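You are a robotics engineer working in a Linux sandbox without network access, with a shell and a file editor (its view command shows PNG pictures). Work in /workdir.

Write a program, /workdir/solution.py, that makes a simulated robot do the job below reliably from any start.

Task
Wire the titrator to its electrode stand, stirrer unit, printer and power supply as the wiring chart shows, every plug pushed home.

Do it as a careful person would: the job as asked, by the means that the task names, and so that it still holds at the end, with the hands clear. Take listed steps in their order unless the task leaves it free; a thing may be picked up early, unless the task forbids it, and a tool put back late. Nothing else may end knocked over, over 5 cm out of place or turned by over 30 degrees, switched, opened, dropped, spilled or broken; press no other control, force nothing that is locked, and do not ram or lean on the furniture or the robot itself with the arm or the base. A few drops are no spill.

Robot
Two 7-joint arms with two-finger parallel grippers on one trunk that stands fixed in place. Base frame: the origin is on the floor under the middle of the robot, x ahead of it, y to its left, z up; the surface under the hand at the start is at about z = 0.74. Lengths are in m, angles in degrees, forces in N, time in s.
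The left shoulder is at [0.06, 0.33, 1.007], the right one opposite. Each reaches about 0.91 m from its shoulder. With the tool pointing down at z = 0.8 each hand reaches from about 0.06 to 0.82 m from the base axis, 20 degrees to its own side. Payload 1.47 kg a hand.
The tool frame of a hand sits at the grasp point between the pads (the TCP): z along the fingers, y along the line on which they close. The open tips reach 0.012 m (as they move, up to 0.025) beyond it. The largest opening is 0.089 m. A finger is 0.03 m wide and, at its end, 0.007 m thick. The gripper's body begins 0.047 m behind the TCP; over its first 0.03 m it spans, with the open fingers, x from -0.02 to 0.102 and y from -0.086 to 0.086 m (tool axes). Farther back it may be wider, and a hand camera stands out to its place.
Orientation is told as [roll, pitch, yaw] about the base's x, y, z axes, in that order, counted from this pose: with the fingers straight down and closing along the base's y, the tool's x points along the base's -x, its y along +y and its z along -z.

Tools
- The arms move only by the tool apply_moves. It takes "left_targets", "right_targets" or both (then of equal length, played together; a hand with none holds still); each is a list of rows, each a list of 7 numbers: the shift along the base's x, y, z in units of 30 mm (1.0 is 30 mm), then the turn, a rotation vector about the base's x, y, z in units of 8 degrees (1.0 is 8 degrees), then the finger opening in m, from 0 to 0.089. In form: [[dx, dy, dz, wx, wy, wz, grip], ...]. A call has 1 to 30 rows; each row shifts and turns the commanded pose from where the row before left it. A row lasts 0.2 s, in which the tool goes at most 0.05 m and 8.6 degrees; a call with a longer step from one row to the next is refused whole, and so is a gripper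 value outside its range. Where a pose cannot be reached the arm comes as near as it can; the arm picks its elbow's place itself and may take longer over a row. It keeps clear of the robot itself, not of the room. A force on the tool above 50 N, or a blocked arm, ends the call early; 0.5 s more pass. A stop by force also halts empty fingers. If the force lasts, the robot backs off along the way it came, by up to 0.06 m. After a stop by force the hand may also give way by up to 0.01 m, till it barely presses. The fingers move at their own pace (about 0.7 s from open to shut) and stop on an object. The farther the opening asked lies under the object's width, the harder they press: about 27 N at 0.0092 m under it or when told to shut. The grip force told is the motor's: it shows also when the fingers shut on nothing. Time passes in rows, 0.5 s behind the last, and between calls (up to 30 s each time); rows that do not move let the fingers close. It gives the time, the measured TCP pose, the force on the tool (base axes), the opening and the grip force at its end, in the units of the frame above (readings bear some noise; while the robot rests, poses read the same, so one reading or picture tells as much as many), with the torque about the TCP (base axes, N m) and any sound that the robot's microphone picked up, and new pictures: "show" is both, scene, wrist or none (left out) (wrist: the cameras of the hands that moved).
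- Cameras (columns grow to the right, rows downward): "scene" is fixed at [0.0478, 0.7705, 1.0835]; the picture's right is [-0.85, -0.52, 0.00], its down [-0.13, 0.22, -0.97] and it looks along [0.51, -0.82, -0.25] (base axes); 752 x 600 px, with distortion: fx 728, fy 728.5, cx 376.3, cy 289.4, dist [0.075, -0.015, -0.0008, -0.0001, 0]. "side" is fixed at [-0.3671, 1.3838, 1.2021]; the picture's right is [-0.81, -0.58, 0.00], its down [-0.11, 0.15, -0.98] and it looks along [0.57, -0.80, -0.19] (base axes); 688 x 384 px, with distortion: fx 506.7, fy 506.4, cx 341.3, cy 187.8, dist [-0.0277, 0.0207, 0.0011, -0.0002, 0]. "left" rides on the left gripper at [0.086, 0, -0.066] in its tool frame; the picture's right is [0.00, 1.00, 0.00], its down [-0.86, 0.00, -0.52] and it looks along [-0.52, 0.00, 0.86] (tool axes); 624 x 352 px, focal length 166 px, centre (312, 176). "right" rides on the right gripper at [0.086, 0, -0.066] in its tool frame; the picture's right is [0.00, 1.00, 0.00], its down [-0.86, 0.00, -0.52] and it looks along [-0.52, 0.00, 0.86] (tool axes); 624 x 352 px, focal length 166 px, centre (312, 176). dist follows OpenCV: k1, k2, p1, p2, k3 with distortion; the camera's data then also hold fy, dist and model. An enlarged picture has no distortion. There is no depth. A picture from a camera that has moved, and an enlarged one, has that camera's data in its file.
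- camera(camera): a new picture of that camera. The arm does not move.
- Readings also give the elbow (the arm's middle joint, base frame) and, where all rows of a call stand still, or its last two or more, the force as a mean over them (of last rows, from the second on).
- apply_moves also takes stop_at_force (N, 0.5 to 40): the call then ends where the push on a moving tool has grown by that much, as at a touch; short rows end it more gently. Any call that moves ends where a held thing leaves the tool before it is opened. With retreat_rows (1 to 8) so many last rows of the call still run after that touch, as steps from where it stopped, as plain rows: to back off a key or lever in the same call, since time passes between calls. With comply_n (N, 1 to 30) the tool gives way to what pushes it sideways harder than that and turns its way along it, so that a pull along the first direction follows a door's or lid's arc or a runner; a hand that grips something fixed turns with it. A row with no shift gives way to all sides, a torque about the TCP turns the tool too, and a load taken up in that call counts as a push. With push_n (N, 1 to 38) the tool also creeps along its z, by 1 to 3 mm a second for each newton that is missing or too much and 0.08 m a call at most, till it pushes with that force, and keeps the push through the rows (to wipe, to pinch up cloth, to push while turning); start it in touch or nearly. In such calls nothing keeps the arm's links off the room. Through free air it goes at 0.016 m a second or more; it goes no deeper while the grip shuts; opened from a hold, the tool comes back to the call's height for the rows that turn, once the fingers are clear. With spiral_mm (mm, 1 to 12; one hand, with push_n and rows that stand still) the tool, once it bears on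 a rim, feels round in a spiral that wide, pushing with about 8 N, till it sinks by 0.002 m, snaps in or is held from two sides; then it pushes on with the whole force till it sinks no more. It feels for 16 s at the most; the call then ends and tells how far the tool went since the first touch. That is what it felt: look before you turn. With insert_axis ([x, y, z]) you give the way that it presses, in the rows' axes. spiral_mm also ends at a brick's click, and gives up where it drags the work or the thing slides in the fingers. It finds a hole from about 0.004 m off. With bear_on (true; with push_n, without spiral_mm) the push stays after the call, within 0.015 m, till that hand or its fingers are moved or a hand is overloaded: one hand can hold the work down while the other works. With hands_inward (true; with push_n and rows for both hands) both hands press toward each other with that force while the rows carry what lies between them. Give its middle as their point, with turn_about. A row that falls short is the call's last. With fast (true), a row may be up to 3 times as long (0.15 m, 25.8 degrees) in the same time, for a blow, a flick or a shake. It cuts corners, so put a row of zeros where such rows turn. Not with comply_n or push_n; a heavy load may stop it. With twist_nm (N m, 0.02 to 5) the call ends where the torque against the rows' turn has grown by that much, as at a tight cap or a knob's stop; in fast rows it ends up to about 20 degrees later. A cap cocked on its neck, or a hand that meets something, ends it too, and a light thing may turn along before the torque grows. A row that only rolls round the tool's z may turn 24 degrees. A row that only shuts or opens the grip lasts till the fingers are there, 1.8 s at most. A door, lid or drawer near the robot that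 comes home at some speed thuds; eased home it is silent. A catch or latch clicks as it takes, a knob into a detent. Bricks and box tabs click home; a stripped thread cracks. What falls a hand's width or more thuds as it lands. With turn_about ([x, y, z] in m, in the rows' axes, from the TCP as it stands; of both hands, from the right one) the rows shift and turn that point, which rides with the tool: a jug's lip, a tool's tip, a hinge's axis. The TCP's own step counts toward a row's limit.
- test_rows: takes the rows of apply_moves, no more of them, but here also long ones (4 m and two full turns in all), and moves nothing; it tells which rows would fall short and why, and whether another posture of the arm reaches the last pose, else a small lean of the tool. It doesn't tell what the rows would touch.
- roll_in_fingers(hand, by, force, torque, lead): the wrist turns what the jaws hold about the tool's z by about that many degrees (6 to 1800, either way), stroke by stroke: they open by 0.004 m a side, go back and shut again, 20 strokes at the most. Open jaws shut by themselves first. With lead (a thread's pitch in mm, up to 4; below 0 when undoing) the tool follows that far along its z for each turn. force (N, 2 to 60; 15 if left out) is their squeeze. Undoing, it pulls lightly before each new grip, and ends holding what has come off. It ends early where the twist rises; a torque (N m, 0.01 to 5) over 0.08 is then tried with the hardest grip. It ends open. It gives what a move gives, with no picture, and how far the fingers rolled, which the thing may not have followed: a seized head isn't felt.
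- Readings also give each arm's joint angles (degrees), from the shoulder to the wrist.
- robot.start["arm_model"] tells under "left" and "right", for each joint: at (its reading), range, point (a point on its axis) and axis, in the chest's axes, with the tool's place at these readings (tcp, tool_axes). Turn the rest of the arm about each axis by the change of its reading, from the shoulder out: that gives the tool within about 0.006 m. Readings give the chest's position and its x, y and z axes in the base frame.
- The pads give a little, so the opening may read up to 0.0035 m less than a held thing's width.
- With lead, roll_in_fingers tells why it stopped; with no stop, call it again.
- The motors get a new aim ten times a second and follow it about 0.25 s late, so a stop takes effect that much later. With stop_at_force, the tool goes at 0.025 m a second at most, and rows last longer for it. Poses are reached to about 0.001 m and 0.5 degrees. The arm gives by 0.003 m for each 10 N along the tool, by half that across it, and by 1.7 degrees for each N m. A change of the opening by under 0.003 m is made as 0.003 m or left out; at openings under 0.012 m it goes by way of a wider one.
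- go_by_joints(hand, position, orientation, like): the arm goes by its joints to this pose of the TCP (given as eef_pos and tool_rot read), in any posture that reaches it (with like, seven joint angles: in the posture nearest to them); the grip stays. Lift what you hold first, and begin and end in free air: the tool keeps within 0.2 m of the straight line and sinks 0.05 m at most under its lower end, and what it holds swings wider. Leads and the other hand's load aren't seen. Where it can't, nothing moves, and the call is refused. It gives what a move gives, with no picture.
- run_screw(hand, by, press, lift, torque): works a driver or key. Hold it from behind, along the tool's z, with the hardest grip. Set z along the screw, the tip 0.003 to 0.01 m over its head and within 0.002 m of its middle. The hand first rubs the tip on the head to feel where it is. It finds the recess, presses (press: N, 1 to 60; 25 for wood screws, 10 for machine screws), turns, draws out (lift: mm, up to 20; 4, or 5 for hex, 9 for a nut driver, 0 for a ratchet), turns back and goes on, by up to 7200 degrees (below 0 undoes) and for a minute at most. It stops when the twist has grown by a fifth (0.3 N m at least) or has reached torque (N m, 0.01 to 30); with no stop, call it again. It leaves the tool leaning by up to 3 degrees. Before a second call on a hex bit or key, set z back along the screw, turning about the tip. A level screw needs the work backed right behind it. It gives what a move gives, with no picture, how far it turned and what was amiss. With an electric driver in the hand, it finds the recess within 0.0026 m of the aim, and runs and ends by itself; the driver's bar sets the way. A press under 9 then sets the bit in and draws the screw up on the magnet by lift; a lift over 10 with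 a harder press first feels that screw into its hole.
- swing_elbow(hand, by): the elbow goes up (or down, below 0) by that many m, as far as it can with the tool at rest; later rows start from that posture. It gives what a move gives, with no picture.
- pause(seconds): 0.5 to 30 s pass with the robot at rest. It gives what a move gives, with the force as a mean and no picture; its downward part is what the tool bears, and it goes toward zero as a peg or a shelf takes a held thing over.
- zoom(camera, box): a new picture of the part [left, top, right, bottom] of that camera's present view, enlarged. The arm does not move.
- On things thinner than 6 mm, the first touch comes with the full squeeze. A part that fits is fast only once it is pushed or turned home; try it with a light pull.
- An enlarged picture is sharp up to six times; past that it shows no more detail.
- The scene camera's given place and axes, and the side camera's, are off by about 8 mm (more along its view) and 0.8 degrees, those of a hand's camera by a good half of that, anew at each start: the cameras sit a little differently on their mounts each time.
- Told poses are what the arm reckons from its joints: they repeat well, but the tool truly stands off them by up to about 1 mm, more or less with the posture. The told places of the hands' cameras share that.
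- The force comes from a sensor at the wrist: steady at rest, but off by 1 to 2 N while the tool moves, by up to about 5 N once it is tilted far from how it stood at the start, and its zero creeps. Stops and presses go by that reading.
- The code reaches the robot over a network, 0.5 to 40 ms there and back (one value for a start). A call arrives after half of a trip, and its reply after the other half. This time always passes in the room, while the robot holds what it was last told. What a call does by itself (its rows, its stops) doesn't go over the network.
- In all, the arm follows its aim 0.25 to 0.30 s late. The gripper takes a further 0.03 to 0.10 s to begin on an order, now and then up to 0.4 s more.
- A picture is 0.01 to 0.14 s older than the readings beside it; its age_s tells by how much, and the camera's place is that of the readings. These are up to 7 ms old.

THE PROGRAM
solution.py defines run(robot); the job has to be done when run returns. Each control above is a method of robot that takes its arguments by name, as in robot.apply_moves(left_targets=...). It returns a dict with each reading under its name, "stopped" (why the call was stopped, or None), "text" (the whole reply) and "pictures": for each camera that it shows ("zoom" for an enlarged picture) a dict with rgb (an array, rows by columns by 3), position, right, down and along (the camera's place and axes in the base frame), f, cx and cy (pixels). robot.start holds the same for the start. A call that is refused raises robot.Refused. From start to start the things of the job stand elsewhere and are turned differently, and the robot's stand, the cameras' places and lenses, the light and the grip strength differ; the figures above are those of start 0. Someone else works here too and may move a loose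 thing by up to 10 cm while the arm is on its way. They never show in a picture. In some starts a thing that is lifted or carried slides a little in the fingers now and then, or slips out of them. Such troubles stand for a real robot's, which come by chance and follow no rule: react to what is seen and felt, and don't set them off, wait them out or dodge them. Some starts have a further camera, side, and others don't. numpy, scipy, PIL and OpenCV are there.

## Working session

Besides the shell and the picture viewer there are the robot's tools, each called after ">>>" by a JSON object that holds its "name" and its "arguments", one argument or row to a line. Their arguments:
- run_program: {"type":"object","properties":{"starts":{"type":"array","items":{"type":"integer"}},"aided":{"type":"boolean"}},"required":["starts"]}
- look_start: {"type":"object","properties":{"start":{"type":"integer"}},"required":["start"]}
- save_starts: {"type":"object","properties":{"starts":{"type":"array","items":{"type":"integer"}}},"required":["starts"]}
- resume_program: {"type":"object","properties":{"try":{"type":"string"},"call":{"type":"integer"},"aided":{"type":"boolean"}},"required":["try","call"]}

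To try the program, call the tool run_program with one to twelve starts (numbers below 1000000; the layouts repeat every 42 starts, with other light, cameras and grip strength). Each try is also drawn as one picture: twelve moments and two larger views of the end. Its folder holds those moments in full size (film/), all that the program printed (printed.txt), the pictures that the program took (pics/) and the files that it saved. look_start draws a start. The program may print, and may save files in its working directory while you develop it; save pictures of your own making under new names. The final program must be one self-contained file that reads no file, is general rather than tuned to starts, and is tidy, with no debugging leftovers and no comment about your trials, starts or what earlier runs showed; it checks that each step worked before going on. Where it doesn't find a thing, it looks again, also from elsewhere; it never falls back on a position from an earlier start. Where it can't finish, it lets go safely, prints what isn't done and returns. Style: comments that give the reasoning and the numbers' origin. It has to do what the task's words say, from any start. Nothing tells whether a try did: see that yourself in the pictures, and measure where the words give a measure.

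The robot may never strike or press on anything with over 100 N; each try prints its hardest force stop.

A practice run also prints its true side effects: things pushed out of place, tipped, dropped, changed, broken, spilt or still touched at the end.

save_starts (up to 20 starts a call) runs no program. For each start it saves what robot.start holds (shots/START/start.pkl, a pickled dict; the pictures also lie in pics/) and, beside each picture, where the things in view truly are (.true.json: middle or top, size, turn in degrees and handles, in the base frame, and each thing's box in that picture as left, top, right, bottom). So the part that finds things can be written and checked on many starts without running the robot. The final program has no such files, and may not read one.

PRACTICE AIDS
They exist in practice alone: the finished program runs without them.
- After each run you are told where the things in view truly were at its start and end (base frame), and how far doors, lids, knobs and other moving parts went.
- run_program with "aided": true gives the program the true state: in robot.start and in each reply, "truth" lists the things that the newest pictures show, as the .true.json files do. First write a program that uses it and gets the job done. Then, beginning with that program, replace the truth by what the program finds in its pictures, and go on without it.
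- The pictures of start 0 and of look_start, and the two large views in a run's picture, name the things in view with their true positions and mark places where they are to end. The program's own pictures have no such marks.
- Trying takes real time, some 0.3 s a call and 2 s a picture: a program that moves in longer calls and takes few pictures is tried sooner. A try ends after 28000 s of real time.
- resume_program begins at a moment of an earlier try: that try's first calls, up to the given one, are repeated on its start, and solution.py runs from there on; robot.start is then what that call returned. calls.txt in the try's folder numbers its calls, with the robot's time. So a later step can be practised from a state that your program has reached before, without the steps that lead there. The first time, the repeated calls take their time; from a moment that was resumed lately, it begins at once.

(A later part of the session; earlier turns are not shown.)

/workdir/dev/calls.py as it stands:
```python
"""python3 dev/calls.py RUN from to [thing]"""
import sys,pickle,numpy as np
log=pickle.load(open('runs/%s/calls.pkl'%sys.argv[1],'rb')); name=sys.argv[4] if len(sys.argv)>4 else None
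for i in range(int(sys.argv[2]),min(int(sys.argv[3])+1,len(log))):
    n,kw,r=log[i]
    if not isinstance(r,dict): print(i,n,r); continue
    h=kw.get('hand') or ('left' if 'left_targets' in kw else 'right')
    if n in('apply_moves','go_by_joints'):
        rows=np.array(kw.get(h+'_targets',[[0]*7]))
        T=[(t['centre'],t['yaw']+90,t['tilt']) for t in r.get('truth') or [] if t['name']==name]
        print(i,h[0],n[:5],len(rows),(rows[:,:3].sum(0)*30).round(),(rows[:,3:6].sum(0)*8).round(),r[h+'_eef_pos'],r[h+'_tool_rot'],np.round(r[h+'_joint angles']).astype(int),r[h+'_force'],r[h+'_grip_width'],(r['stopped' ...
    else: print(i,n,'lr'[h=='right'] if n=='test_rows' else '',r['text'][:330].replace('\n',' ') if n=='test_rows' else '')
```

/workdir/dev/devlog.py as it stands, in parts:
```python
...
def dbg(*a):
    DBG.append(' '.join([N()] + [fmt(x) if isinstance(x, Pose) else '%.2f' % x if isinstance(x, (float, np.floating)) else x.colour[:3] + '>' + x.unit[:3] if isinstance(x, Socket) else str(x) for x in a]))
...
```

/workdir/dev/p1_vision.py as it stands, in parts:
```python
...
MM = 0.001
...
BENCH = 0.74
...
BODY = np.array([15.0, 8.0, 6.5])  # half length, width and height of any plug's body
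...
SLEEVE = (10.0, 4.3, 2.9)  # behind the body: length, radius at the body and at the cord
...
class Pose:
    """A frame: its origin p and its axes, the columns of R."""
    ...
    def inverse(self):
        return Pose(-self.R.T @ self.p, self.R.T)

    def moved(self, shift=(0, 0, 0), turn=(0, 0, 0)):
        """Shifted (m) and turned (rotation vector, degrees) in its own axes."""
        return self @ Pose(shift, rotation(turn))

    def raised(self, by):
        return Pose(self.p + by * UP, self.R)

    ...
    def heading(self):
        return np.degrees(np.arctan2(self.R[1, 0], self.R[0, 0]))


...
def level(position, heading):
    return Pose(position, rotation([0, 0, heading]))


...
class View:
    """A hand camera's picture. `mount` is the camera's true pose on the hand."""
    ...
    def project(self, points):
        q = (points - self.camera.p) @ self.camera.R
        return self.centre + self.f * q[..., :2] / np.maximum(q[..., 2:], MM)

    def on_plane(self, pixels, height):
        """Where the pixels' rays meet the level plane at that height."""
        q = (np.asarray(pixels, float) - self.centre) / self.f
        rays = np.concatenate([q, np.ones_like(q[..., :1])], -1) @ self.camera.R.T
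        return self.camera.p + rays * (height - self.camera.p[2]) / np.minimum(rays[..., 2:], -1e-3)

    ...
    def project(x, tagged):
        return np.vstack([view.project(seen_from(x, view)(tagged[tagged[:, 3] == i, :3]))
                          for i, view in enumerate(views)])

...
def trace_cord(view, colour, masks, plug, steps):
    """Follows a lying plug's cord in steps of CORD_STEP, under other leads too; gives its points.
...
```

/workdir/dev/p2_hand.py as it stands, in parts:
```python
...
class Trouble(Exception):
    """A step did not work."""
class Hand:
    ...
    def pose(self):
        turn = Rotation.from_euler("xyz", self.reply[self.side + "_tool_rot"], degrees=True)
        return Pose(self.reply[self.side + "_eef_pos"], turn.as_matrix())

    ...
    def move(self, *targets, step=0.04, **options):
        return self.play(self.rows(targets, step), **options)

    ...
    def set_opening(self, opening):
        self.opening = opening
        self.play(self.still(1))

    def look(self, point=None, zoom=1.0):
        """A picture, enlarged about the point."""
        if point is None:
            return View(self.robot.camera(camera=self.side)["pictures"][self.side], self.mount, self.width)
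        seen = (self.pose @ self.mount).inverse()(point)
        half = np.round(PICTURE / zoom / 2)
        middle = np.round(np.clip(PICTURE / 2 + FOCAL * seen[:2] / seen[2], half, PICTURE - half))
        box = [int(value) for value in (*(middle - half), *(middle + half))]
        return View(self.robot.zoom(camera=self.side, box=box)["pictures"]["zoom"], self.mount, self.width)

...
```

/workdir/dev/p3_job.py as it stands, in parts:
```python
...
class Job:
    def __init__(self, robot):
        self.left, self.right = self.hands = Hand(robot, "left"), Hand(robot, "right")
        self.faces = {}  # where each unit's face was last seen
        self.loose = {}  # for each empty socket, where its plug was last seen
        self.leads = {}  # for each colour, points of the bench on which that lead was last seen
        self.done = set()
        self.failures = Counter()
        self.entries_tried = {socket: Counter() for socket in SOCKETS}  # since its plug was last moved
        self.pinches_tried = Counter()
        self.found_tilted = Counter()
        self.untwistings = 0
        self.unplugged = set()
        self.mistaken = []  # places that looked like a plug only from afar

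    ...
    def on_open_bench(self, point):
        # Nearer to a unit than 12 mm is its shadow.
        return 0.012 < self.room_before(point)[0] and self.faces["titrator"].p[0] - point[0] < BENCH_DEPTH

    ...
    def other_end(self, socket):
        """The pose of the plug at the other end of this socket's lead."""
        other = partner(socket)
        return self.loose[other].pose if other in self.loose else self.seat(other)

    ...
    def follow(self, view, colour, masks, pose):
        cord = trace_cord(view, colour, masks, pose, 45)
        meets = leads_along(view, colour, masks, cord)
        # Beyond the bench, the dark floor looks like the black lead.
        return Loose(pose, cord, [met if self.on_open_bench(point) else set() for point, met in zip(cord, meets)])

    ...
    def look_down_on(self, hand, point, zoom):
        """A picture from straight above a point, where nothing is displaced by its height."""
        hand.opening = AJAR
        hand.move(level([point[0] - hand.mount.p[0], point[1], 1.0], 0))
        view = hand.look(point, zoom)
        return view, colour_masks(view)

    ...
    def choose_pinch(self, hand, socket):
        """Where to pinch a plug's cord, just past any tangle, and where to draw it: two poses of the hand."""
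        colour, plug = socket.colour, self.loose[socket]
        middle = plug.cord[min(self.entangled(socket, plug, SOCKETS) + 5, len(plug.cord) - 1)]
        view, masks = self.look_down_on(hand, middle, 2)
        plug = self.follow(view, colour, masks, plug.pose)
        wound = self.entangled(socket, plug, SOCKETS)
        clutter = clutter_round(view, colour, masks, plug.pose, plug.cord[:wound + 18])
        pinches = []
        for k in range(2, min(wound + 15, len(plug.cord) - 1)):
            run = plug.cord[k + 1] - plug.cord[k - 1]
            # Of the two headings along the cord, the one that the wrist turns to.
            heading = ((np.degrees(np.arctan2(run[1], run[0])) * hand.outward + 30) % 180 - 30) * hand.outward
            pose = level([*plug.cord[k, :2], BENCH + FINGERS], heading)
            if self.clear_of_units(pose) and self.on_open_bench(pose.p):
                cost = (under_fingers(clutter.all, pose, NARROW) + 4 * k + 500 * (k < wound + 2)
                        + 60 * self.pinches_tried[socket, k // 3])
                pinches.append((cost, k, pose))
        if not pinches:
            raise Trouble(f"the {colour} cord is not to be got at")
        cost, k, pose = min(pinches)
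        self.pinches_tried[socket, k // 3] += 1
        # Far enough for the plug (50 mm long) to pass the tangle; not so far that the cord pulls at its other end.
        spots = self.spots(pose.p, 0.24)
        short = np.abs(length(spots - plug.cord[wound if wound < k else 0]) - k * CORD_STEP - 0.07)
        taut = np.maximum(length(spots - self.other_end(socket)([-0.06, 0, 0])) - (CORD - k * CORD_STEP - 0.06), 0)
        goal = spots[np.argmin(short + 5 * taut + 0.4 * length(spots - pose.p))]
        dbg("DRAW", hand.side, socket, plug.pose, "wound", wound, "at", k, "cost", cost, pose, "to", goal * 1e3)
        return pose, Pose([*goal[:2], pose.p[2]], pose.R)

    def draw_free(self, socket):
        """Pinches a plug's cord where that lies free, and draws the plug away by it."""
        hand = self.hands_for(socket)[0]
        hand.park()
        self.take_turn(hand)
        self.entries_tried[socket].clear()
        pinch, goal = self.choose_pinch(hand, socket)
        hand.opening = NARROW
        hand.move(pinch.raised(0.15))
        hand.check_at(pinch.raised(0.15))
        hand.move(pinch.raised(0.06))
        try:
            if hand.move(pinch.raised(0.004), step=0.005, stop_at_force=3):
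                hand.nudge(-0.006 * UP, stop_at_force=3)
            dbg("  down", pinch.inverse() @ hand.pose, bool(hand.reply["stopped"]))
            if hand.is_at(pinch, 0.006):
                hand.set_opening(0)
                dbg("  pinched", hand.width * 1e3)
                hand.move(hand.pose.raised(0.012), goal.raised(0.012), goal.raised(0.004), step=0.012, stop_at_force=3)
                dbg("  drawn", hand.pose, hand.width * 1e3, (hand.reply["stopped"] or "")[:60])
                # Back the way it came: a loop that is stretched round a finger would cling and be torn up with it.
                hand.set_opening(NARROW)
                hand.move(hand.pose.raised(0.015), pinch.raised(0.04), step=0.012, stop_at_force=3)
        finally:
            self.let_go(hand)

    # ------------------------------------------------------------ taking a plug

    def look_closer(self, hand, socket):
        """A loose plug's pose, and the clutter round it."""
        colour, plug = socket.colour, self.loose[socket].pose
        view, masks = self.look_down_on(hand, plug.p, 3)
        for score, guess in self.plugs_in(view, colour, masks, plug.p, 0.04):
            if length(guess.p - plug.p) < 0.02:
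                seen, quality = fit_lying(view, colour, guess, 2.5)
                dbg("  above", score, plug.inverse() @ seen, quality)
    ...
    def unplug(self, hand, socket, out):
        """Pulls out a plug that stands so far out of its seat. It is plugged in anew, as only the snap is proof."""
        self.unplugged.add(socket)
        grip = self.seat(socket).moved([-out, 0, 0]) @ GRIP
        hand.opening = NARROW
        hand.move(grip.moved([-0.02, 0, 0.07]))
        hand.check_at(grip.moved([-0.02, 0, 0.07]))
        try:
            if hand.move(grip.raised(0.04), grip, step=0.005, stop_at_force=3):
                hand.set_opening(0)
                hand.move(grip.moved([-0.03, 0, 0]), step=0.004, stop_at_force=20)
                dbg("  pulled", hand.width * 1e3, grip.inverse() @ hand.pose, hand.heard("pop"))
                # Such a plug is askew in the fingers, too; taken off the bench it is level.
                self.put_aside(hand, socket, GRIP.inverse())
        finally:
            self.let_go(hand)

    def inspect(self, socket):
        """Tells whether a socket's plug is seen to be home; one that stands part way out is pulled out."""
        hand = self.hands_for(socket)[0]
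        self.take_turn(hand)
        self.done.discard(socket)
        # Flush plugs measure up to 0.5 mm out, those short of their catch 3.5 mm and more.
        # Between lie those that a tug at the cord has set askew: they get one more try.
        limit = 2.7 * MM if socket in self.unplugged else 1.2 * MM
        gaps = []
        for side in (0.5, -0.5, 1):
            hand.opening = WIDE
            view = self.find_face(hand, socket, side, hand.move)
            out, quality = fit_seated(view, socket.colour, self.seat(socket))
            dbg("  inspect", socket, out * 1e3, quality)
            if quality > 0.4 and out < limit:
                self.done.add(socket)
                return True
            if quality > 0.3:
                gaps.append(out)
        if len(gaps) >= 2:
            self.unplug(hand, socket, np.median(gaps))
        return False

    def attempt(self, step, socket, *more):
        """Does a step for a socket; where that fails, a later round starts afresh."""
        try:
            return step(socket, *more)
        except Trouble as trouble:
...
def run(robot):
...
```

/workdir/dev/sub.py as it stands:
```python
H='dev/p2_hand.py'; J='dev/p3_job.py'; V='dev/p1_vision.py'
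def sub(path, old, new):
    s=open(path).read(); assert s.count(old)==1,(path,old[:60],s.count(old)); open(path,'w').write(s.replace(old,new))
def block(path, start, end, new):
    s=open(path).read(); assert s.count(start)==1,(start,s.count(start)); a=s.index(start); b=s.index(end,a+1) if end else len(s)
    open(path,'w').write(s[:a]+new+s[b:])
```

```bash
cd /workdir && sed -n 480,810p dev/p1_vision.py
```

```text
                         for line in hole_rim(port.fits, left, 3)])
    blocked = cv2.dilate(in_the_way(view, guess.p), np.ones((5, 5))).astype(np.float32)
    image = np.log(view.grey + 10)
    upright = at_port_height(guess)

    def project(x, points):
        return view.project(upright.moved(x[:3], x[3:])(points))

    def match(x, reach):
        pose = upright.moved(x[:3], x[3:])
        return joined([match_lines(view, image, blocked, pose, frame, reach, "line", 0.025),
                       match_lines(view, image, blocked, pose, holes, reach, "rise", 0.25)])

    reaches = np.geomspace(max(2.5 * view.pixels_per_mm(guess.p), 2), 2, 4)
    x, quality = fit_edges(project, match, [0.01, 0.01, 1.5 * MM, 0.25, 0.25, 5], reaches,
                           start=[0, 0, guess.p[2] - upright.p[2], 0, 0, 0])
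    return upright.moved(x[:3], x[3:]), quality


def fit_port(view, colour, guess, plug):
    """Finds a port, within 6 mm of the guess, beyond the held plug; gives its place and the share of its rim found."""
    rim = along_lines(hole_rim(colour, 0, 1))
    hidden = view.covered_by(*map(plug, PARTS[colour]), *map(view.hand, finger_pads(view.opening)))
    blocked = cv2.dilate(hidden, np.ones((5, 5))).astype(np.float32)
    image = np.log(view.grey + 10)
    upright, scale = at_port_height(guess), view.pixels_per_mm(guess.p)
    # A round hole is smaller than the guess may be wrong: try all shifts along the face first.
    shifts = np.stack(np.meshgrid(0, *[np.arange(-6, 6.1, 0.5) * MM] * 2), -1).reshape(-1, 3)
    normals = 0.6 * scale * projected(view, upright, *rim)[1]
    pixels = view.project(upright(rim[0] + shifts[:, None]))
    contrast = (sample(image, pixels + normals) - sample(image, pixels - normals)).clip(-0.7, 0.7)
    start = shifts[np.argmax((contrast * (sample(blocked, pixels) < 0.1)).sum(1))]

    def match(x, reach):
        return match_lines(view, image, blocked, upright.moved(x), rim, reach, "rise", 0.25)

    # One picture cannot tell the port's depth from its height; both are known to about a mm.
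    x, quality = fit_edges(lambda x, points: view.project(upright.moved(x)(points)), match,
                           [1 * MM, 3 * MM, 0.6 * MM], (1.5 * scale, 3, 2), start)
    return upright(x), quality * len(match(x, 2).found) / len(rim[0])


# ---------------------------------------------------------------- the plugs
# A plug's pose lies in the middle of its body, with x toward the tip.

def ring(x, radius):
    angles = np.arange(24) * np.pi / 12
    return np.c_[np.full(24, x), radius * np.cos(angles), radius * np.sin(angles)] * MM


def plug_parts(colour):
    """Points whose convex hulls are a plug's body, sleeve and tip."""
    ball = np.vstack([ring(np.sin(a), np.cos(a)) for a in np.radians(np.arange(-90, 91, 30))])
    inner = BODY - BODY_ROUNDING
    body = BODY_ROUNDING * ball + np.where(ball < 0, -inner, inner) * MM
    body = np.vstack([body * signs for signs in ([1, 1, 1], [-1, -1, -1])])
    sleeve = np.vstack([ring(-BODY[0], SLEEVE[1]), ring(-BODY[0] - SLEEVE[0], SLEEVE[2])])
    tip = TIPS[colour]
    end = BODY[0] + tip.length
    if len(tip.section) == 2:
        metal = box_corners((BODY[0], end), tip.section[0] * np.array([-1, 1]), tip.section[1] * np.array([-1, 1]))
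    else:
        radius = tip.section[0]
        metal = np.vstack([ring(BODY[0], radius), ring(end, radius)])
    return body, sleeve, metal


PARTS = {colour: plug_parts(colour) for colour in CHART}


def paint(view, colour):
    """An image that is dark on a lead of that colour and about even on all that is grey."""
    r, g, b = np.moveaxis(view.rgb, 2, 0)
    if colour == "black":
        return view.rgb.max(2)
    return {"red": (g + b) / 2 - r, "yellow": b - (r + g) / 2, "blue": (r + g) / 2 - b}[colour]


def colour_masks(view):
    """For each lead's colour, how surely each pixel has it (0 to 1)."""
    rgb = cv2.GaussianBlur(view.rgb, (0, 0), 0.6)
    free = view.own_hand() == 0
    # Bench and housings are grey and fill most of any picture: they give the colour cast.
    grey = np.median(rgb[free][::7], 0) + 1
    r, g, b = np.moveaxis(rgb * grey.mean() / grey, 2, 0)
    bright = np.maximum(np.maximum(r, g), b)
    size = 2 * int(20 * min(view.pixels_per_mm(view.on_plane(PICTURE / 2, BENCH)), 6)) + 1  # wider than a plug
    around = cv2.morphologyEx(cv2.GaussianBlur(bright, (0, 0), 2), cv2.MORPH_CLOSE, np.ones((size, size)))

    def ramp(value, low, high):
        return np.clip((value - low) / (high - low), 0, 1)

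    masks = {"red": ramp((r - np.maximum(g, b)) / (bright + 10), 0.25, 0.4),
             "yellow": ramp((np.minimum(r, g) - b) / (bright + 10), 0.2, 0.35),
             "blue": ramp((b - np.maximum(r, g)) / (bright + 10), 0.12, 0.27)}
    # The black lead has 0.25 to 0.45 of the bench's brightness around it, deep shadow 0.5 and more.
    dark = ramp(bright / np.clip(around, 1, 1.1 * grey.mean()), 0.58, 0.46)
    masks["black"] = dark * (1 - ramp(cv2.dilate(sum(masks.values()), np.ones((3, 3))), 0, 0.5))
    return {colour: (mask * free).astype(np.float32) for colour, mask in masks.items()}


def disc(across):
    return cv2.getStructuringElement(cv2.MORPH_ELLIPSE, (int(across) | 1,) * 2)


def in_the_way(view, point):
    """The mask of the hand and the leads, before a face that lies about at that point."""
    masks, scale = colour_masks(view), view.pixels_per_mm(point)
    coloured = (masks["red"] + masks["yellow"] + masks["blue"] > 0.9).astype(np.uint8)
    # Print and holes are dark and tinted too, but the strokes are thinner than a cord and the holes under 20 mm long.
    black = cv2.morphologyEx((masks["black"] > 0.5).astype(np.uint8), cv2.MORPH_OPEN, disc(max(3 * scale, 3)))
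    leads = cv2.morphologyEx(coloured, cv2.MORPH_OPEN, disc(3)) | black
    _, labels, boxes, _ = cv2.connectedComponentsWithStats(leads)
    leads &= (boxes[:, 2:4].max(1) > 20 * scale)[labels]
    return cv2.dilate(leads, disc(5)) | view.own_hand()


def outline_of(view, pose, cloud, spacing):
    """Evenly spaced points on a convex part's outline: in the plug's frame, as pixels, their normals."""
    pixels = view.project(pose(cloud))
    order = cv2.convexHull(pixels.astype(np.float32), returnPoints=False)[:, 0]
    order = np.append(order, order[0])
    way = np.concatenate([[0], np.cumsum(length(np.diff(pixels[order], axis=0)))])
    at = np.linspace(0, way[-1], int(np.clip(way[-1] / spacing, 12, 200)), endpoint=False)

    def between(values, at):
        return np.stack([np.interp(at % way[-1], way, column) for column in values[order].T], 1)

    points = between(cloud, at)
    return points, view.project(pose(points)), normals_of(between(pixels, at + 1) - between(pixels, at - 1))


def fit_plug(view, colour, place, spread, off_mm, start=None):
    """Fits the pose place(x) of a plug to its outline; gives x and the fit's quality."""
    image = paint(view, colour)
    body, sleeve, metal = PARTS[colour]
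    # The pads mirror a plug, and are as dark as the black one: no outline shows against them.
    fingers = view.covered_by(*map(view.hand, finger_pads(view.opening)))
    if colour == "black":
        fingers |= view.own_hand()
    # The rounded edges mirror the bench, so the colour ends this many mm inside the outline.
    sheen = 0.3 if colour == "black" else 0.12
    scale = view.pixels_per_mm(place(np.zeros(len(spread))).p)

    def project(x, points):
        return view.project(place(x)(points))

    def match(x, reach):
        pose = place(x)
        from_behind = pose.inverse()(view.camera.p)[0] < BODY[0] * MM
        cord = np.vstack([ring(-BODY[0] - SLEEVE[0] + 0.5, SLEEVE[2] - 0.7), ring(-BODY[0] - SLEEVE[0] - 8, 4)])
        parts = []
        for cloud, others in ((body, [sleeve] if from_behind else [sleeve, metal]), (sleeve, [body, cord])):
            points, pixels, normals = outline_of(view, pose, cloud, 3)
            blocked = cv2.dilate(view.covered_by(*map(pose, others)), np.ones((5, 5))) | fingers
            free = sample(blocked.astype(np.float32), pixels[None], outside=1)[0] < 0.5
            edges = match_edges(image, points[free], pixels[free], normals[free], reach, "rise", 8)
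            parts.append(edges._replace(offsets=edges.offsets + sheen * scale))
        return joined(parts)

    return fit_edges(project, match, spread, np.geomspace(max(off_mm * scale, 2), 2, 5), start)


def fit_held(view, colour, hold, slack):
    """Refines a plug's pose in the hand; it may have slid by `slack` (m ahead, m up, degrees of pitch).

    Its apparent width is left free, as shade between the fingers narrows it.
    """
    roll = rotation([90 if view.opening < (BODY[1] + BODY[2]) * MM else 0, 0, 0])  # held on its side

    def place(x):
        return view.hand @ hold.moved(x[:3], x[3:6]) @ Pose(R=np.diag([1, 1 + x[6], 1]) @ roll)

    def fit(ahead, up, pitch, start=0.0):
        return fit_plug(view, colour, place, [ahead, 0.7 * MM, up, 0.3, pitch, 0.5, 0.05], 4, [start, *[0] * 6])

    x, quality = fit(*slack)
    if quality < 0.85:  # it may have slid farther than the edges were looked for
        other, better = max((fit(8 * MM, 1 * MM, 4, start) for start in (-0.012, -0.006, 0, 0.006, 0.012)),
                            key=lambda result: result[1])
        if better > quality + 0.15:
            x, quality = other, better
    return hold.moved(x[:3], x[3:6]), quality


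def fit_lying(view, colour, guess, off_mm):
    """Refines the pose of a plug that lies flat on the bench; gives it and the fit's quality."""
    x, quality = fit_plug(view, colour, lambda x: guess.moved(x[:3], [0, 0, x[3]]), [0.005, 0.005, 0.3 * MM, 8], off_mm)
    return level(guess([x[0], x[1], 0]), guess.heading + x[3]), quality


def fit_seated(view, colour, seat):
    """How far a plug stands out of its seat (m), and the fit's quality."""
    spread = [0.02, 0.7 * MM, 0.5 * MM, 1, 1, 1]
    fits = [fit_plug(view, colour, lambda x: seat.moved(x[:3], x[3:]), spread, 2.5, [-out, 0, 0, 0, 0, 0])
            for out in (0, 0.004, 0.008, 0.012)]
    x, quality = max(fits, key=lambda fit: fit[1])
    body = view.covered_by(seat.moved(x[:3], x[3:])(PARTS[colour][0])) > 0
    # The outline alone would also fit a plug of another colour. Half of a black one mirrors the light.
    return -x[0], quality * (colour_masks(view)[colour][body].sum() > 0.3 * body.sum())


def bench_map(view, image, corner, shape):
    """The image as seen from above, at the height of a lying plug's axis, a pixel a mm."""
    xs, ys = np.meshgrid(np.arange(shape[0]), np.arange(shape[1]), indexing="ij")
    points = np.stack([corner[0] + xs * MM, corner[1] + ys * MM, np.full(shape, BENCH + BODY[2] * MM)], -1)
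    return sample(image, view.project(points), outside=0)


def match_plug(view, colour, masks, near):
    """Tries all headings of a plug that lies within 10 mm of `near`; gives the best."""
    half, slack = 50, 10
    size = 2 * (half + slack) + 1
    own = bench_map(view, masks[colour], near[:2] - (half + slack) * MM, (size, size))
    other = bench_map(view, sum(m for c, m in masks.items() if c != colour and c != "black"),
                      near[:2] - (half + slack) * MM, (size, size))
    best = (-1, None)
    for heading in range(0, 360, 10):
        pose = level(near, heading)
        shapes = np.zeros((3, 2 * half + 1, 2 * half + 1), np.uint8)
        cord = np.vstack([ring(-BODY[0] - SLEEVE[0], 3), ring(-BODY[0] - SLEEVE[0] - 8, 6)])
        for shape, cloud in zip(shapes, (*PARTS[colour][:2], cord)):
            flat = (view.on_plane(view.project(pose(cloud)), near[2]) - near)[:, 1::-1] / MM + half
            cv2.fillConvexPoly(shape, cv2.convexHull((flat * 8).round().astype(np.int32)), 1, shift=3)
        body, sleeve = shapes[0], shapes[1] & ~shapes[0]
        rim = cv2.dilate(body | sleeve, disc(9)) & ~shapes.max(0)
        kernel = 0.75 * body / body.sum() + 0.25 * sleeve / max(sleeve.sum(), 1) - rim / rim.sum()
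        # Where another lead lies, the picture says nothing for or against.
        scores = cv2.matchTemplate(own + 0.5 * np.clip(other, 0, 1 - own), kernel.astype(np.float32), cv2.TM_CCORR)
        k = np.unravel_index(scores.argmax(), scores.shape)
        if scores[k] > best[0]:
            best = (float(scores[k]), level(near + np.array([k[0] - slack, k[1] - slack, 0]) * MM, heading))
    return best


def find_plugs(view, colour, masks, corner, shape, allowed):
    """The plugs of a colour that lie in a patch of the bench, as (score, pose), best first."""
    flat = bench_map(view, masks[colour], corner, shape)
    # A cord is 4 mm thick and a plug at least 13: only plugs have points 4.5 mm inside.
    depth = cv2.distanceTransform((flat > 0.5).astype(np.uint8), cv2.DIST_L2, 5)
    depth = cv2.GaussianBlur(np.where(depth > 25, 0, depth), (0, 0), 2)
    peaks = np.argwhere((depth == cv2.dilate(depth, np.ones((13, 13)))) & (depth > 3.5))
    peaks = sorted(peaks, key=lambda k: abs(depth[tuple(k)] - 8))
    places = [np.array([*(corner + k * MM), BENCH + BODY[2] * MM]) for k in peaks]
    tried = [match_plug(view, colour, masks, p) for p in [p for p in places if allowed(p)][:12]]
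    found = []
    for score, pose in sorted(tried, key=lambda t: -t[0]):
        if all(length(pose.p - other.p) > 0.015 for _, other in found):
            found.append((score, pose))
    return found


def trace_cord(view, colour, masks, plug, steps):
    """Follows a lying plug's cord in steps of CORD_STEP, under other leads too; gives its points.

    Several ways are followed at once, as it shows only later which is right at a crossing.
    """
    own, hiding = masks[colour], np.clip(sum(mask for other, mask in masks.items() if other != colour), 0, 1)
    if colour == "black":  # the shadow for 3 mm beside another cord is as dark
        own = own * (1 - 0.65 * cv2.dilate(hiding, disc(7 * view.pixels_per_mm(plug.p))))
    # A step on the cord's own colour gains, one on bare bench loses, one on another lead hardly loses.
    gain = np.maximum(own, 0.35 * hiding) - 0.4
    bends = np.arange(-40, 41, 4)
    ways, headings, totals = plug([[[-(BODY[0] + SLEEVE[0]) * MM, 0, 0]]]), np.array([plug.heading + 180]), np.zeros(1)
    best = (0, ways[0])
    for _ in range(steps):
        old = np.repeat(np.arange(len(ways)), len(bends))
        headings = (headings[:, None] + bends).ravel()
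        step = CORD_STEP * np.c_[np.cos(np.radians(headings)), np.sin(np.radians(headings)), 0 * headings]
        passed = ways[old, -1:] + step[:, None] * np.linspace(0.15, 1, 7)[:, None]
        # The cord is stiff: where it crosses itself it goes straight on.
        totals = ((totals[:, None] - 0.3 * (bends / 40) ** 2).ravel()
                  + sample(gain, view.project(passed), outside=-0.4).mean(1))
        # Of the ways that end alike, only the best goes on.
        ranked = np.argsort(-totals)
        ends = np.c_[passed[:, -1, :2] / 0.003, headings / 16].round()[ranked]
        kept = ranked[np.sort(np.unique(ends, axis=0, return_index=True)[1])[:60]]
        ways, headings, totals = np.hstack([ways[old], passed[:, -1:]])[kept], headings[kept], totals[kept]
        if totals[0] > best[0]:
            best = (totals[0], ways[0])
    return best[1]


def leads_along(view, colour, masks, cord):
    """For each point of a cord, the other leads that touch or cross it on the way to the next."""
    met = []
    for here, there in zip(cord, cord[1:]):
        across = np.cross(UP, there - here) * np.linspace(-0.3, 0.3, 7)[:, None]
        pixels = view.project(np.linspace(here, there, 10)[:, None] + across)
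        # A cord that crosses squarely covers 0.4 of such a step.
        met.append({other for other, mask in masks.items()
                    if other != colour and sample(mask, pixels, outside=0).mean() > 0.12})
    return met


def crossings(first, second):
    """Where two cords cross: for each place, after how many steps along either."""
    a, b = np.diff(first, axis=0)[:, None], np.diff(second, axis=0)
    gap = second[:-1] - first[:-1, None]
    s, t = (np.cross(gap, run)[..., 2] / (np.cross(a, b)[..., 2] + 1e-12) for run in (b, a))
    return [(i + s[i, j], j + t[i, j]) for i, j in np.argwhere((0 <= s) & (s < 1) & (0 <= t) & (t < 1))]


def passes_under(view, mask, cord, at):
    """Whether a cord's colour breaks off at a crossing, `at` steps along it."""
    points = np.stack([np.interp(at + np.arange(-1.2, 1.3, 0.1), range(len(cord)), c) for c in cord.T], 1)
    across = np.cross(UP, cord[int(at) + 1] - cord[int(at)]) * np.linspace(-0.7, 0.7, 29)[:, None]
    widths = sample(mask, view.project(points[:, None] + across), outside=0).mean(1)
    dbg("  crossing", at, widths.min() / (widths.max() + 1e-6))
    return widths.min() < 0.45 * widths.max()


# What else lies round a plug: a point on the bench for each square mm of it. Cords
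# can be pushed aside; what is `solid` (other plugs, loose or seated) cannot.
Clutter = namedtuple("Clutter", "all solid")


def clutter_round(view, colour, masks, plug, cord):
    """The clutter within 0.25 m of a plug that is seen from above, without the given part of its cord."""
    xs, ys = np.meshgrid(*[np.arange(-250, 251)] * 2, indexing="ij")
    points = plug(np.stack([xs, ys, np.ones(xs.shape)], -1) * MM)
    pixels = view.project(points)
    # The dark shadow within 3 mm of the plug and its cord doesn't count either.
    own = view.covered_by(*map(plug, PARTS[colour]))
    scale = view.pixels_per_mm(plug.p)
    cv2.polylines(own, [view.project(cord).round().astype(np.int32)], False, 1, int(4 * scale))
    own = cv2.dilate(own, disc(6 * scale))
    others = sum(mask * (1 - own) if other in (colour, "black") else mask for other, mask in masks.items())
    flat = (sample(others, pixels, outside=0) > 0.5).astype(np.uint8)
    return Clutter(*(points[cv2.morphologyEx(flat, cv2.MORPH_OPEN, disc(width)) > 0] for width in (3, 11)))
```

```bash
cd /workdir && cp dev/p3_job.py dev/p3_job_026.py && cp dev/p2_hand.py dev/p2_hand_026.py && PYTHONPATH=dev python3 - <<'E'
from sub import *
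sub(H,'''    def look(self, point=None, zoom=1.0):
        """A picture, enlarged about the point."""
        if point is None:
            return View(self.robot.camera(camera=self.side)["pictures"][self.side], self.mount, self.width)
''','''    def shut_on_plug(self):
        """Tells whether the fingers now hold a plug squarely, flat or on its side."""
        # Lightly first: squeezed hard together with a cord (4 mm), a plug can shoot out of the fingers.
        self.set_opening((2 * BODY[1] - 1) * MM)
        dbg("  light", self.width * 1e3, self.reply[self.side + "_gripper_force"])
        if self.width < (2 * BODY[1] + 1.3) * MM:
            self.set_opening(0)
        return self.holding and min(abs(self.width - 2 * MM * BODY[1:])) < 0.8 * MM

    def look(self, point, zoom):
        """A picture, enlarged about the point."""
''')
sub(J,'''        hand.set_opening(0)
        dbg("  width", hand.width * 1e3, Pose((hand.pose.inverse() @ plug).p * [1, 0, 1]))
        # Any width but the plug's own, flat or on its side, means a plug on edge or a cord pinched too.
        if min(abs(hand.width - 2 * MM * BODY[1:])) > 0.8 * MM:
            raise Trouble(f"the {colour} plug is not squarely in the fingers")
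''','''        if not hand.shut_on_plug():
            raise Trouble(f"the {colour} plug is not squarely in the fingers")
        dbg("  width", hand.width * 1e3, Pose((hand.pose.inverse() @ plug).p * [1, 0, 1]))
''')
sub(J,'''            if hand.move(grip.raised(0.04), grip, step=0.005, stop_at_force=3):
                hand.set_opening(0)
                hand.move(grip.moved''','''            if hand.move(grip.raised(0.04), grip, step=0.005, stop_at_force=3) and hand.shut_on_plug():
                hand.move(grip.moved''')
sub(J,'''    # ------------------------------------------------------------ taking a plug
''','''    def retrieve(self, hand, socket):
        """Draws out a plug that is not to be seen, between two units say, by the last of its cord that is."""
        start = self.other_end(socket)
        view, masks = self.look_down_on(hand, start([-0.1, 0, 0]), 1.2)
        cord = view.on_plane(view.project(trace_cord(view, socket.colour, masks, start, 45)), BENCH + BODY[2] * MM)
        cord = [point for point in cord if self.on_open_bench(point)]
        dbg("RETRIEVE", socket, len(cord), cord and cord[-1])
        if len(cord) < 10:
            raise Trouble(f"the {socket.colour} lead is not to be seen")
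        as_if = level(cord[-1], heading_of(cord[-1] - cord[-3])).moved([(BODY[0] + SLEEVE[0]) * MM, 0, 0])
        self.loose[socket] = self.follow(view, socket.colour, masks, as_if)
        self.draw_free(socket)

    # ------------------------------------------------------------ taking a plug
''')
sub(J,'''            run = plug.cord[k + 1] - plug.cord[k - 1]
            # Of the two headings along the cord, the one that the wrist turns to.
            heading = ((np.degrees(np.arctan2(run[1], run[0])) * hand.outward + 30) % 180 - 30) * hand.outward
''','''            # Of the two headings along the cord, the one that the wrist turns to.
            heading = ((heading_of(plug.cord[k + 1] - plug.cord[k - 1]) * hand.outward + 30) % 180 - 30) * hand.outward
''')
sub(V,'''        return np.degrees(np.arctan2(self.R[1, 0], self.R[0, 0]))
''','''        return heading_of(self.R[:, 0])


def heading_of(vector):
    return np.degrees(np.arctan2(vector[1], vector[0]))
''')
sub(J,'''            self.unplug(hand, socket, np.median(gaps))
        return False
''','''            self.unplug(hand, socket, np.median(gaps))
        else:
            self.missed[socket] += 1
            if self.missed[socket] > 2:  # meanwhile, the bench has been searched from two more places
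                self.retrieve(hand, socket)
        return False
''')
sub(J,'''        self.found_tilted = Counter()
''','''        self.found_tilted = Counter()
        self.missed = Counter()
''')
E
grep -n "look(" dev/p*_job.py dev/p2_hand.py; cat dev/x4.py; cat build.sh
cat dev/p1_vision.py dev/p2_hand.py dev/p3_job.py dev/x4.py dev/devlog.py > solution.py; python3 -m py_compile solution.py; python3 dev/calls.py 026_start92 468 478 | cut -c1-150
```

```text
dev/p3_job.py:222:                    sightings += search_faces(hand.look(spot.p, 2), list(UNITS), spot, 0.16, 0.25, 27)
dev/p3_job.py:254:            view = hand.look(hand.pose([-0.12, 0, -0.26]), 1.7)
dev/p3_job.py:284:        view = hand.look(point, zoom)
dev/p3_job.py:300:                view = hand.look(face.p, zoom)
dev/p3_job.py:481:        view = hand.look(plug.p, 3.3)
dev/p3_job.py:585:        view = hand.look(hand.pose(hold([BODY[0] * MM, 0, 0])), 3.2)
dev/p3_job.py:639:            hold = self.check_hold(hand.look(hand.pose(hold.p), 4), socket, hold, (4 * MM, 1 * MM, 3))
dev/p2_hand.py:115:    def look(self, point, zoom):
dev/p2_hand.py:154:                views.append(self.look(self.pose([0, 0, -0.005]), zoom))

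_survey = Job.survey
def survey(self):
    _survey(self)
    self.done = set(SOCKETS)
Job.survey = survey
#!/bin/bash
# build.sh dev | final
cd /workdir
if [ "$1" = final ]; then cat dev/p1_vision.py dev/p2_hand.py dev/p3_job.py | grep -v '^ *dbg(' > solution.py
else cat dev/p1_vision.py dev/p2_hand.py dev/p3_job.py dev/devlog.py > solution.py; fi
python3 -c "import solution" && wc -l solution.py
468 r apply 7 [-4.  0. -2.] [0. 0. 0.] [0.4924, -0.3794, 0.805] [0.2, -0.2, -0.4] [ 102  -30 -108  133  -41   45 -156] [-0.2, 0.3, -0.2] 0.0161 
469 r apply 1 [0. 0. 0.] [0. 0. 0.] [0.4928, -0.3792, 0.8049] [0.5, -0.1, -0.3] [ 102  -30 -108  133  -41   45 -157] [0.7, 0.4, -0.1] 0.0227 
470 r apply 5 [ 0.  0. 50.] [0. 0. 0.] [0.4927, -0.3795, 0.8545] [0.4, -0.2, -0.3] [  92  -26  -96  132  -34   51 -161] [0.5, 0.3, 0.4] 0.0227 
471 r apply 2 [ 0.  0. 66.] [0. 0. 0.] [0.4925, -0.3796, 0.9197] [0.5, -0.2, -0.4] [  80  -27  -80  127  -30   61 -163] [0.6, 0.4, -0.1] 0.0227 
472 r apply 5 [-117.  133.   80.] [-0.  0.  0.] [0.3755, -0.247, 1.0004] [-0.2, -0.2, -0.1] [  65  -40  -39  138  -25   77 -141] [0.6, -0.2, -0.4] 0.0
473 zoom  
474 l apply 9 [  45. -348.  -79.] [ -0.  -0. -45.] [0.3759, 0.1528, 0.9998] [0.0, 0.0, 0.2] [  58  -24  -25  133  -11   70 -141] [-0.5, 0.8, 0.3] 0.02
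475 zoom  
476 r apply 8 [ -46. -253.   80.] [  0.   0. -45.] [0.3298, -0.4989, 1.0803] [0.1, 0.5, -44.8] [  39  -52  -43  124  -32   98 -131] [0.6, 0.6, 0.3] 0.
477 l apply 5 [  51. -150. -121.] [ -1. -30.  -2.] [0.4271, 0.0021, 0.8785] [0.0, -30.0, -1.9] [ 56   2 -10 137 -49  27 -94] [-1.6, 2.0, 0.4] 0.0889 
478 zoom  
```

>>> {"name": "resume_program", "arguments": {
  "try": "026_start92",
  "call": 471,
  "aided": true
}}

```text
start 92: the program ran to its end; ended at 2529 s after 1119 calls; force stops 2, the hardest at 843 N; side effects: none; picture: runs/028_start92/film.png
truly, at the start (base frame, m): red lead middle [0.342, -0.033, 0.742]; red plug middle [0.448, 0.01, 0.746], turned -84.0 degrees; red plug middle [0.454, -0.046, 0.746], turned -84.0 degrees; yellow lead middle [0.341, 0.217, 0.742]; yellow plug middle [0.448, 0.251, 0.746], turned -87.0 degrees; yellow plug middle [0.451, 0.195, 0.746], turned -87.0 degrees; blue lead middle [0.268, -0.275, 0.742]; blue plug middle [0.377, -0.288, 0.746], turned -111.0 degrees; blue plug middle [0.357, -0.34, 0.746], turned -111.0 degrees; black lead middle [0.317, -0.108, 0.744]; black plug middle [0.429, -0.117, 0.747], turned -106.0 degrees; black plug middle [0.409, -0.168, 0.746], turned -111.0 degrees; printer middle [0.588, -0.255, 0.787], turned -90.0 degrees; titrator middle [0.576, -0.048, 0.821], turned -92.0 degrees; power supply middle [0.588, -0.38, 0.779], turned -90.0 degrees; stirrer unit middle [0.588, 0.155, 0.779], turned -90.0 degrees
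truly, at the end (base frame, m): red lead middle [0.39, 0.182, 0.756]; red plug middle [0.5, 0.286, 0.785], turned -94.0 degrees; red plug middle [0.497, 0.05, 0.785], turned -93.0 degrees; yellow lead middle [0.388, 0.072, 0.758]; yellow plug middle [0.504, 0.155, 0.785], turned -90.0 degrees; yellow plug middle [0.493, -0.026, 0.785], turned -93.0 degrees; blue lead middle [0.392, -0.176, 0.757]; blue plug middle [0.488, -0.102, 0.785], turned -92.0 degrees; blue plug middle [0.502, -0.255, 0.786], turned -90.0 degrees; black lead middle [0.387, -0.252, 0.756]; black plug middle [0.487, -0.14, 0.784], turned -92.0 degrees; black plug middle [0.5, -0.378, 0.785], turned -92.0 degrees; power supply middle [0.587, -0.38, 0.779], turned -90.0 degrees; electrode stand middle [0.583, 0.28, 0.85], turned -94.0 degrees
Not done: the yellow lead is not plugged into the stirrer unit.
```

```bash
cd /workdir && grep -v "push \|plugs \| face \|wound F" runs/028_start92/dbg.txt | grep -v "inspect .* \(-[01]\|0\)\.[0-9]* \(1.00\|0.[6-9]\)" | cut -c1-200 | head -150
```

```text
[8] left calibrated 0.85 [-0.7 6.3 15.5|0.4 -0.2 0.4]
[18] right calibrated 0.89 [-5.4 5.8 8.2|-0.4 -0.1 0.4]
[21] survey pri 0.82 [521.0 -254.4 786.0|0.0 0.0 0.0] tit 0.74 [508.3 -47.2 786.0|0.0 0.0 -3.0] pow 0.70 [518.0 -378.1 786.0|0.0 0.0 0.0] ele 0.66 [516.9 284.8 786.0|0.0 0.0 -3.0] sti 0.54 [521.0 155.
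[31] survey pri 0.85 [519.0 -254.4 786.0|0.0 0.0 0.0] tit 0.74 [508.3 -47.2 786.0|0.0 0.0 -3.0] pow 0.72 [517.5 -378.9 786.0|0.0 0.0 -3.0] ele 0.68 [517.2 285.8 786.0|0.0 0.0 -3.0] sti 0.56 [496.4 852
[41] survey pri 0.85 [519.0 -254.4 786.0|0.0 0.0 0.0] tit 0.74 [508.3 -47.2 786.0|0.0 0.0 -3.0] pow 0.73 [520.0 -379.4 786.0|0.0 0.0 0.0] ele 0.68 [517.2 285.8 786.0|0.0 0.0 -3.0] sti 0.56 [496.4 852.
[58] TROUBLE the stirrer unit is not to be seen
[65] inspect blu>pri -0.00 0.00
[67] inspect blu>pri -0.00 0.00
[69] inspect blu>pri -0.00 0.00
[90] TROUBLE the stirrer unit is not to be seen
[97] inspect blu>pri -0.00 0.00
[99] inspect blu>pri -0.00 0.00
[101] inspect blu>pri -0.00 0.00
[122] TROUBLE the stirrer unit is not to be seen
[129] inspect blu>pri -0.00 0.00
[131] inspect blu>pri -0.00 0.00
[133] inspect blu>pri -0.00 0.00
[135] RETRIEVE blu>pri 32 [0.5 -0.21 0.75]
[139] DRAW right blu>pri [528.7 -202.5 746.5|0.0 0.0 11.7] wound 0 at 9 cost 36 [428.0 -179.6 765.0|0.0 0.0 -50.3] to [354.84 -149.64 746.5]
[143] down [-1.4 -0.4 0.1|0.1 0.4 -0.3] True
[144] pinched 3.50
[145] drawn [355.5 -150.0 769.3|-0.0 -0.3 -50.0] 3.20 
[170] TROUBLE the stirrer unit is not to be seen
[177] inspect blu>pri -0.00 0.00
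[179] inspect blu>pri -0.00 0.00
[181] inspect blu>pri -0.00 0.00
[183] RETRIEVE blu>pri 37 [0.48 -0.17 0.75]
[187] DRAW right blu>pri [501.2 -162.0 746.5|0.0 0.0 29.6] wound 0 at 6 cost 24 [430.4 -208.6 765.0|0.0 0.0 21.6] to [375.39 -248.65 746.5]
[191] down [0.8 -0.9 -0.1|0.2 -0.0 -0.0] True
[192] pinched 3.50
[193] drawn [374.7 -248.4 769.2|-0.3 -0.1 21.5] 3.50 
[205] plan 0.00 blu>pri
[205] CONNECT blu>pri [492.0 -222.0 746.5|0.0 0.0 -10.0] failures 0 wound 0 goal None
[211] above 0.85 [1.2 0.4 0.0|0.0 0.0 4.2] 1.00
[211] entry None None direct 0 solid 0
[217] DRAW right blu>pri [492.0 -222.0 746.5|0.0 0.0 -10.0] wound 0 at 2 cost 8 [447.5 -219.0 765.0|0.0 0.0 8.0] to [384.61 -249. 746.5]
[221] down [0.4 0.3 0.0|0.2 -0.2 0.0] True
[222] pinched 2.80
[223] drawn [384.7 -248.9 769.3|0.1 -0.2 7.9] 2.80 
[227] TROUBLE there is no room beside the blue plug
[231] plan 0.00 blu>pri
[231] CONNECT blu>pri [497.1 -252.5 746.5|0.0 0.0 -30.0] failures 1 wound 0 goal None
[237] above 0.87 [-0.1 0.6 0.0|0.0 0.0 6.1] 1.00
[237] entry None None direct 0 solid 0
[243] DRAW right blu>pri [497.1 -252.5 746.5|0.0 0.0 -30.0] wound 0 at 3 cost 12 [446.6 -235.0 765.0|0.0 0.0 6.0] to [374.61 -234.97 746.5]
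[247] down [0.4 0.7 0.0|0.1 -0.1 0.2] True
[248] pinched 2.80
[249] drawn [374.5 -235.3 769.0|-0.4 -0.2 5.8] 2.80 
[253] TROUBLE there is no room beside the blue plug
[257] plan 0.00 blu>pri
[257] CONNECT blu>pri [488.3 -249.4 746.5|0.0 0.0 -20.0] failures 2 wound 0 goal None
[263] above 0.94 [-0.7 -0.2 0.0|0.0 0.0 -0.4] 1.00
[263] entry None None direct 0 solid 0
[269] DRAW right blu>pri [488.3 -249.4 746.5|0.0 0.0 -20.0] wound 0 at 2 cost 68 [446.0 -234.0 765.0|0.0 0.0 -8.0] to [394.61 -184. 746.5]
[273] down [-0.5 0.3 -0.1|0.2 0.1 0.1] True
[274] pinched 2.80
[275] drawn [395.0 -184.2 768.9|-0.1 -0.4 -7.8] 2.80 
[279] TROUBLE there is no room beside the blue plug
[296] TROUBLE the stirrer unit is not to be seen
[303] inspect blu>pri -0.00 0.00
[305] inspect blu>pri -0.00 0.00
[307] inspect blu>pri -0.00 0.00
[309] RETRIEVE blu>pri 42 [0.5 -0.18 0.75]
[313] DRAW right blu>pri [523.9 -188.3 746.5|0.0 0.0 -10.3] wound 0 at 12 cost 48 [399.7 -231.0 765.0|0.0 0.0 25.7] to [325.08 -260.96 746.5]
[317] down [-0.3 -1.1 0.0|0.1 -0.0 -0.1] True
[318] pinched 3.50
[319] drawn [325.3 -261.0 769.0|0.1 0.0 25.6] 3.50 
[331] plan 0.00 blu>pri
[331] CONNECT blu>pri [457.4 -241.4 746.5|0.0 0.0 -20.0] failures 3 wound 0 goal None
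[337] above 0.86 [-0.3 1.6 0.0|0.0 0.0 4.0] 1.00
[337] entry [0. 0. 30.] 0 direct 0 solid 0
[340] hover [-0.5 -1.4 0.0|0.0 0.0 -0.0] 0.94
[342] down [1.2 -0.2 0.2|-0.2 0.3 -0.0] False
[343] light 16.10 1.80
[344] width 16.10 [9.9 0.0 -20.6|0.0 0.0 0.0]
[347] hold 16.10 [10.8 0.2 -20.8|-0.1 3.6 -0.2] 1.00
[352] hold 16.10 [10.9 0.3 -20.8|-0.2 3.8 -0.3] 1.00
[354] touch [3.2 -0.24 -1.36] [-0.9 -0.29 -2.4]
[359] eased [11.41 -0.24 -1.58] [0.29 -2. -2.9]
[359] pushed True 7.79 slid 1.91
[379] TROUBLE the stirrer unit is not to be seen
[407] TROUBLE the stirrer unit is not to be seen
[435] TROUBLE the stirrer unit is not to be seen
[463] TROUBLE the stirrer unit is not to be seen
[491] TROUBLE the stirrer unit is not to be seen
[519] TROUBLE the stirrer unit is not to be seen
[547] TROUBLE the stirrer unit is not to be seen
[575] TROUBLE the stirrer unit is not to be seen
[603] TROUBLE the stirrer unit is not to be seen
[631] TROUBLE the stirrer unit is not to be seen
[659] TROUBLE the stirrer unit is not to be seen
[687] TROUBLE the stirrer unit is not to be seen
[715] TROUBLE the stirrer unit is not to be seen
[743] TROUBLE the stirrer unit is not to be seen
[771] TROUBLE the stirrer unit is not to be seen
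[799] TROUBLE the stirrer unit is not to be seen
[827] TROUBLE the stirrer unit is not to be seen
[855] TROUBLE the stirrer unit is not to be seen
[883] TROUBLE the stirrer unit is not to be seen
[911] TROUBLE the stirrer unit is not to be seen
[939] TROUBLE the stirrer unit is not to be seen
[967] TROUBLE the stirrer unit is not to be seen
[995] TROUBLE the stirrer unit is not to be seen
[1023] TROUBLE the stirrer unit is not to be seen
[1051] TROUBLE the stirrer unit is not to be seen
[1079] TROUBLE the stirrer unit is not to be seen
[1107] TROUBLE the stirrer unit is not to be seen
calls 1120 real 2110
```

```bash
cd /workdir && grep -c "not to be seen" runs/0{1[5-9],2[0-6]}_*/dbg.txt | grep -v ":0"; for f in runs/02[46]_*/dbg.txt; do echo -n "$(dirname $f | cut -d/ -f2) "; grep " survey " $f | sed 's/\[[^]]*\]//g' | awk '{printf "%s %s | ", $(NF-1), $NF}'; echo; done; grep -h "TROUBLE" runs/02[46]_*/dbg.txt | sed 's/^\[[0-9]*\] //; s/red\|blue\|black\|yellow/X/' | sort | uniq -c | sort -rn
```

```text
runs/019_start31/dbg.txt:36
runs/020_start18/dbg.txt:36
024_start100 ele 0.68 | 
024_start104 ele 0.67 | 
024_start106 ele 0.72 | 
024_start109 ele 0.71 | 
024_start111 ele 0.68 | 
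024_start112 ele 0.73 | 
024_start113 ele 0.73 | 
024_start114 ele 0.73 | 
024_start115 ele 0.73 | 
024_start87 ele 0.78 | 
024_start95 ele 0.76 | 
024_start96 ele 0.70 | 
026_start103 ele 0.75 | 
026_start84 ele 0.78 | 
026_start85 ele 0.69 | 
026_start86 ele 0.68 | 
026_start89 ele 0.74 | 
026_start90 ele 0.74 | 
026_start92 ele 0.72 | 
026_start93 ele 0.75 | 
026_start94 ele 0.71 | 
026_start97 ele 0.72 | 
026_start98 ele 0.77 | 
026_start99 ele 0.73 | 
     22 TROUBLE there is no room beside the X plug
      7 TROUBLE the fingers met something beside the X plug
      7 TROUBLE the X plug lies badly
      4 TROUBLE the X plug has to be taken anew
      3 TROUBLE the right arm does not get where it has to
      3 TROUBLE the X plug is not squarely in the fingers
      2 TROUBLE the X plug has slid in the fingers
      2 TROUBLE the X plug has moved
      1 TROUBLE the X plug is tilted in the fingers
      1 TROUBLE the X plug does not go home
```

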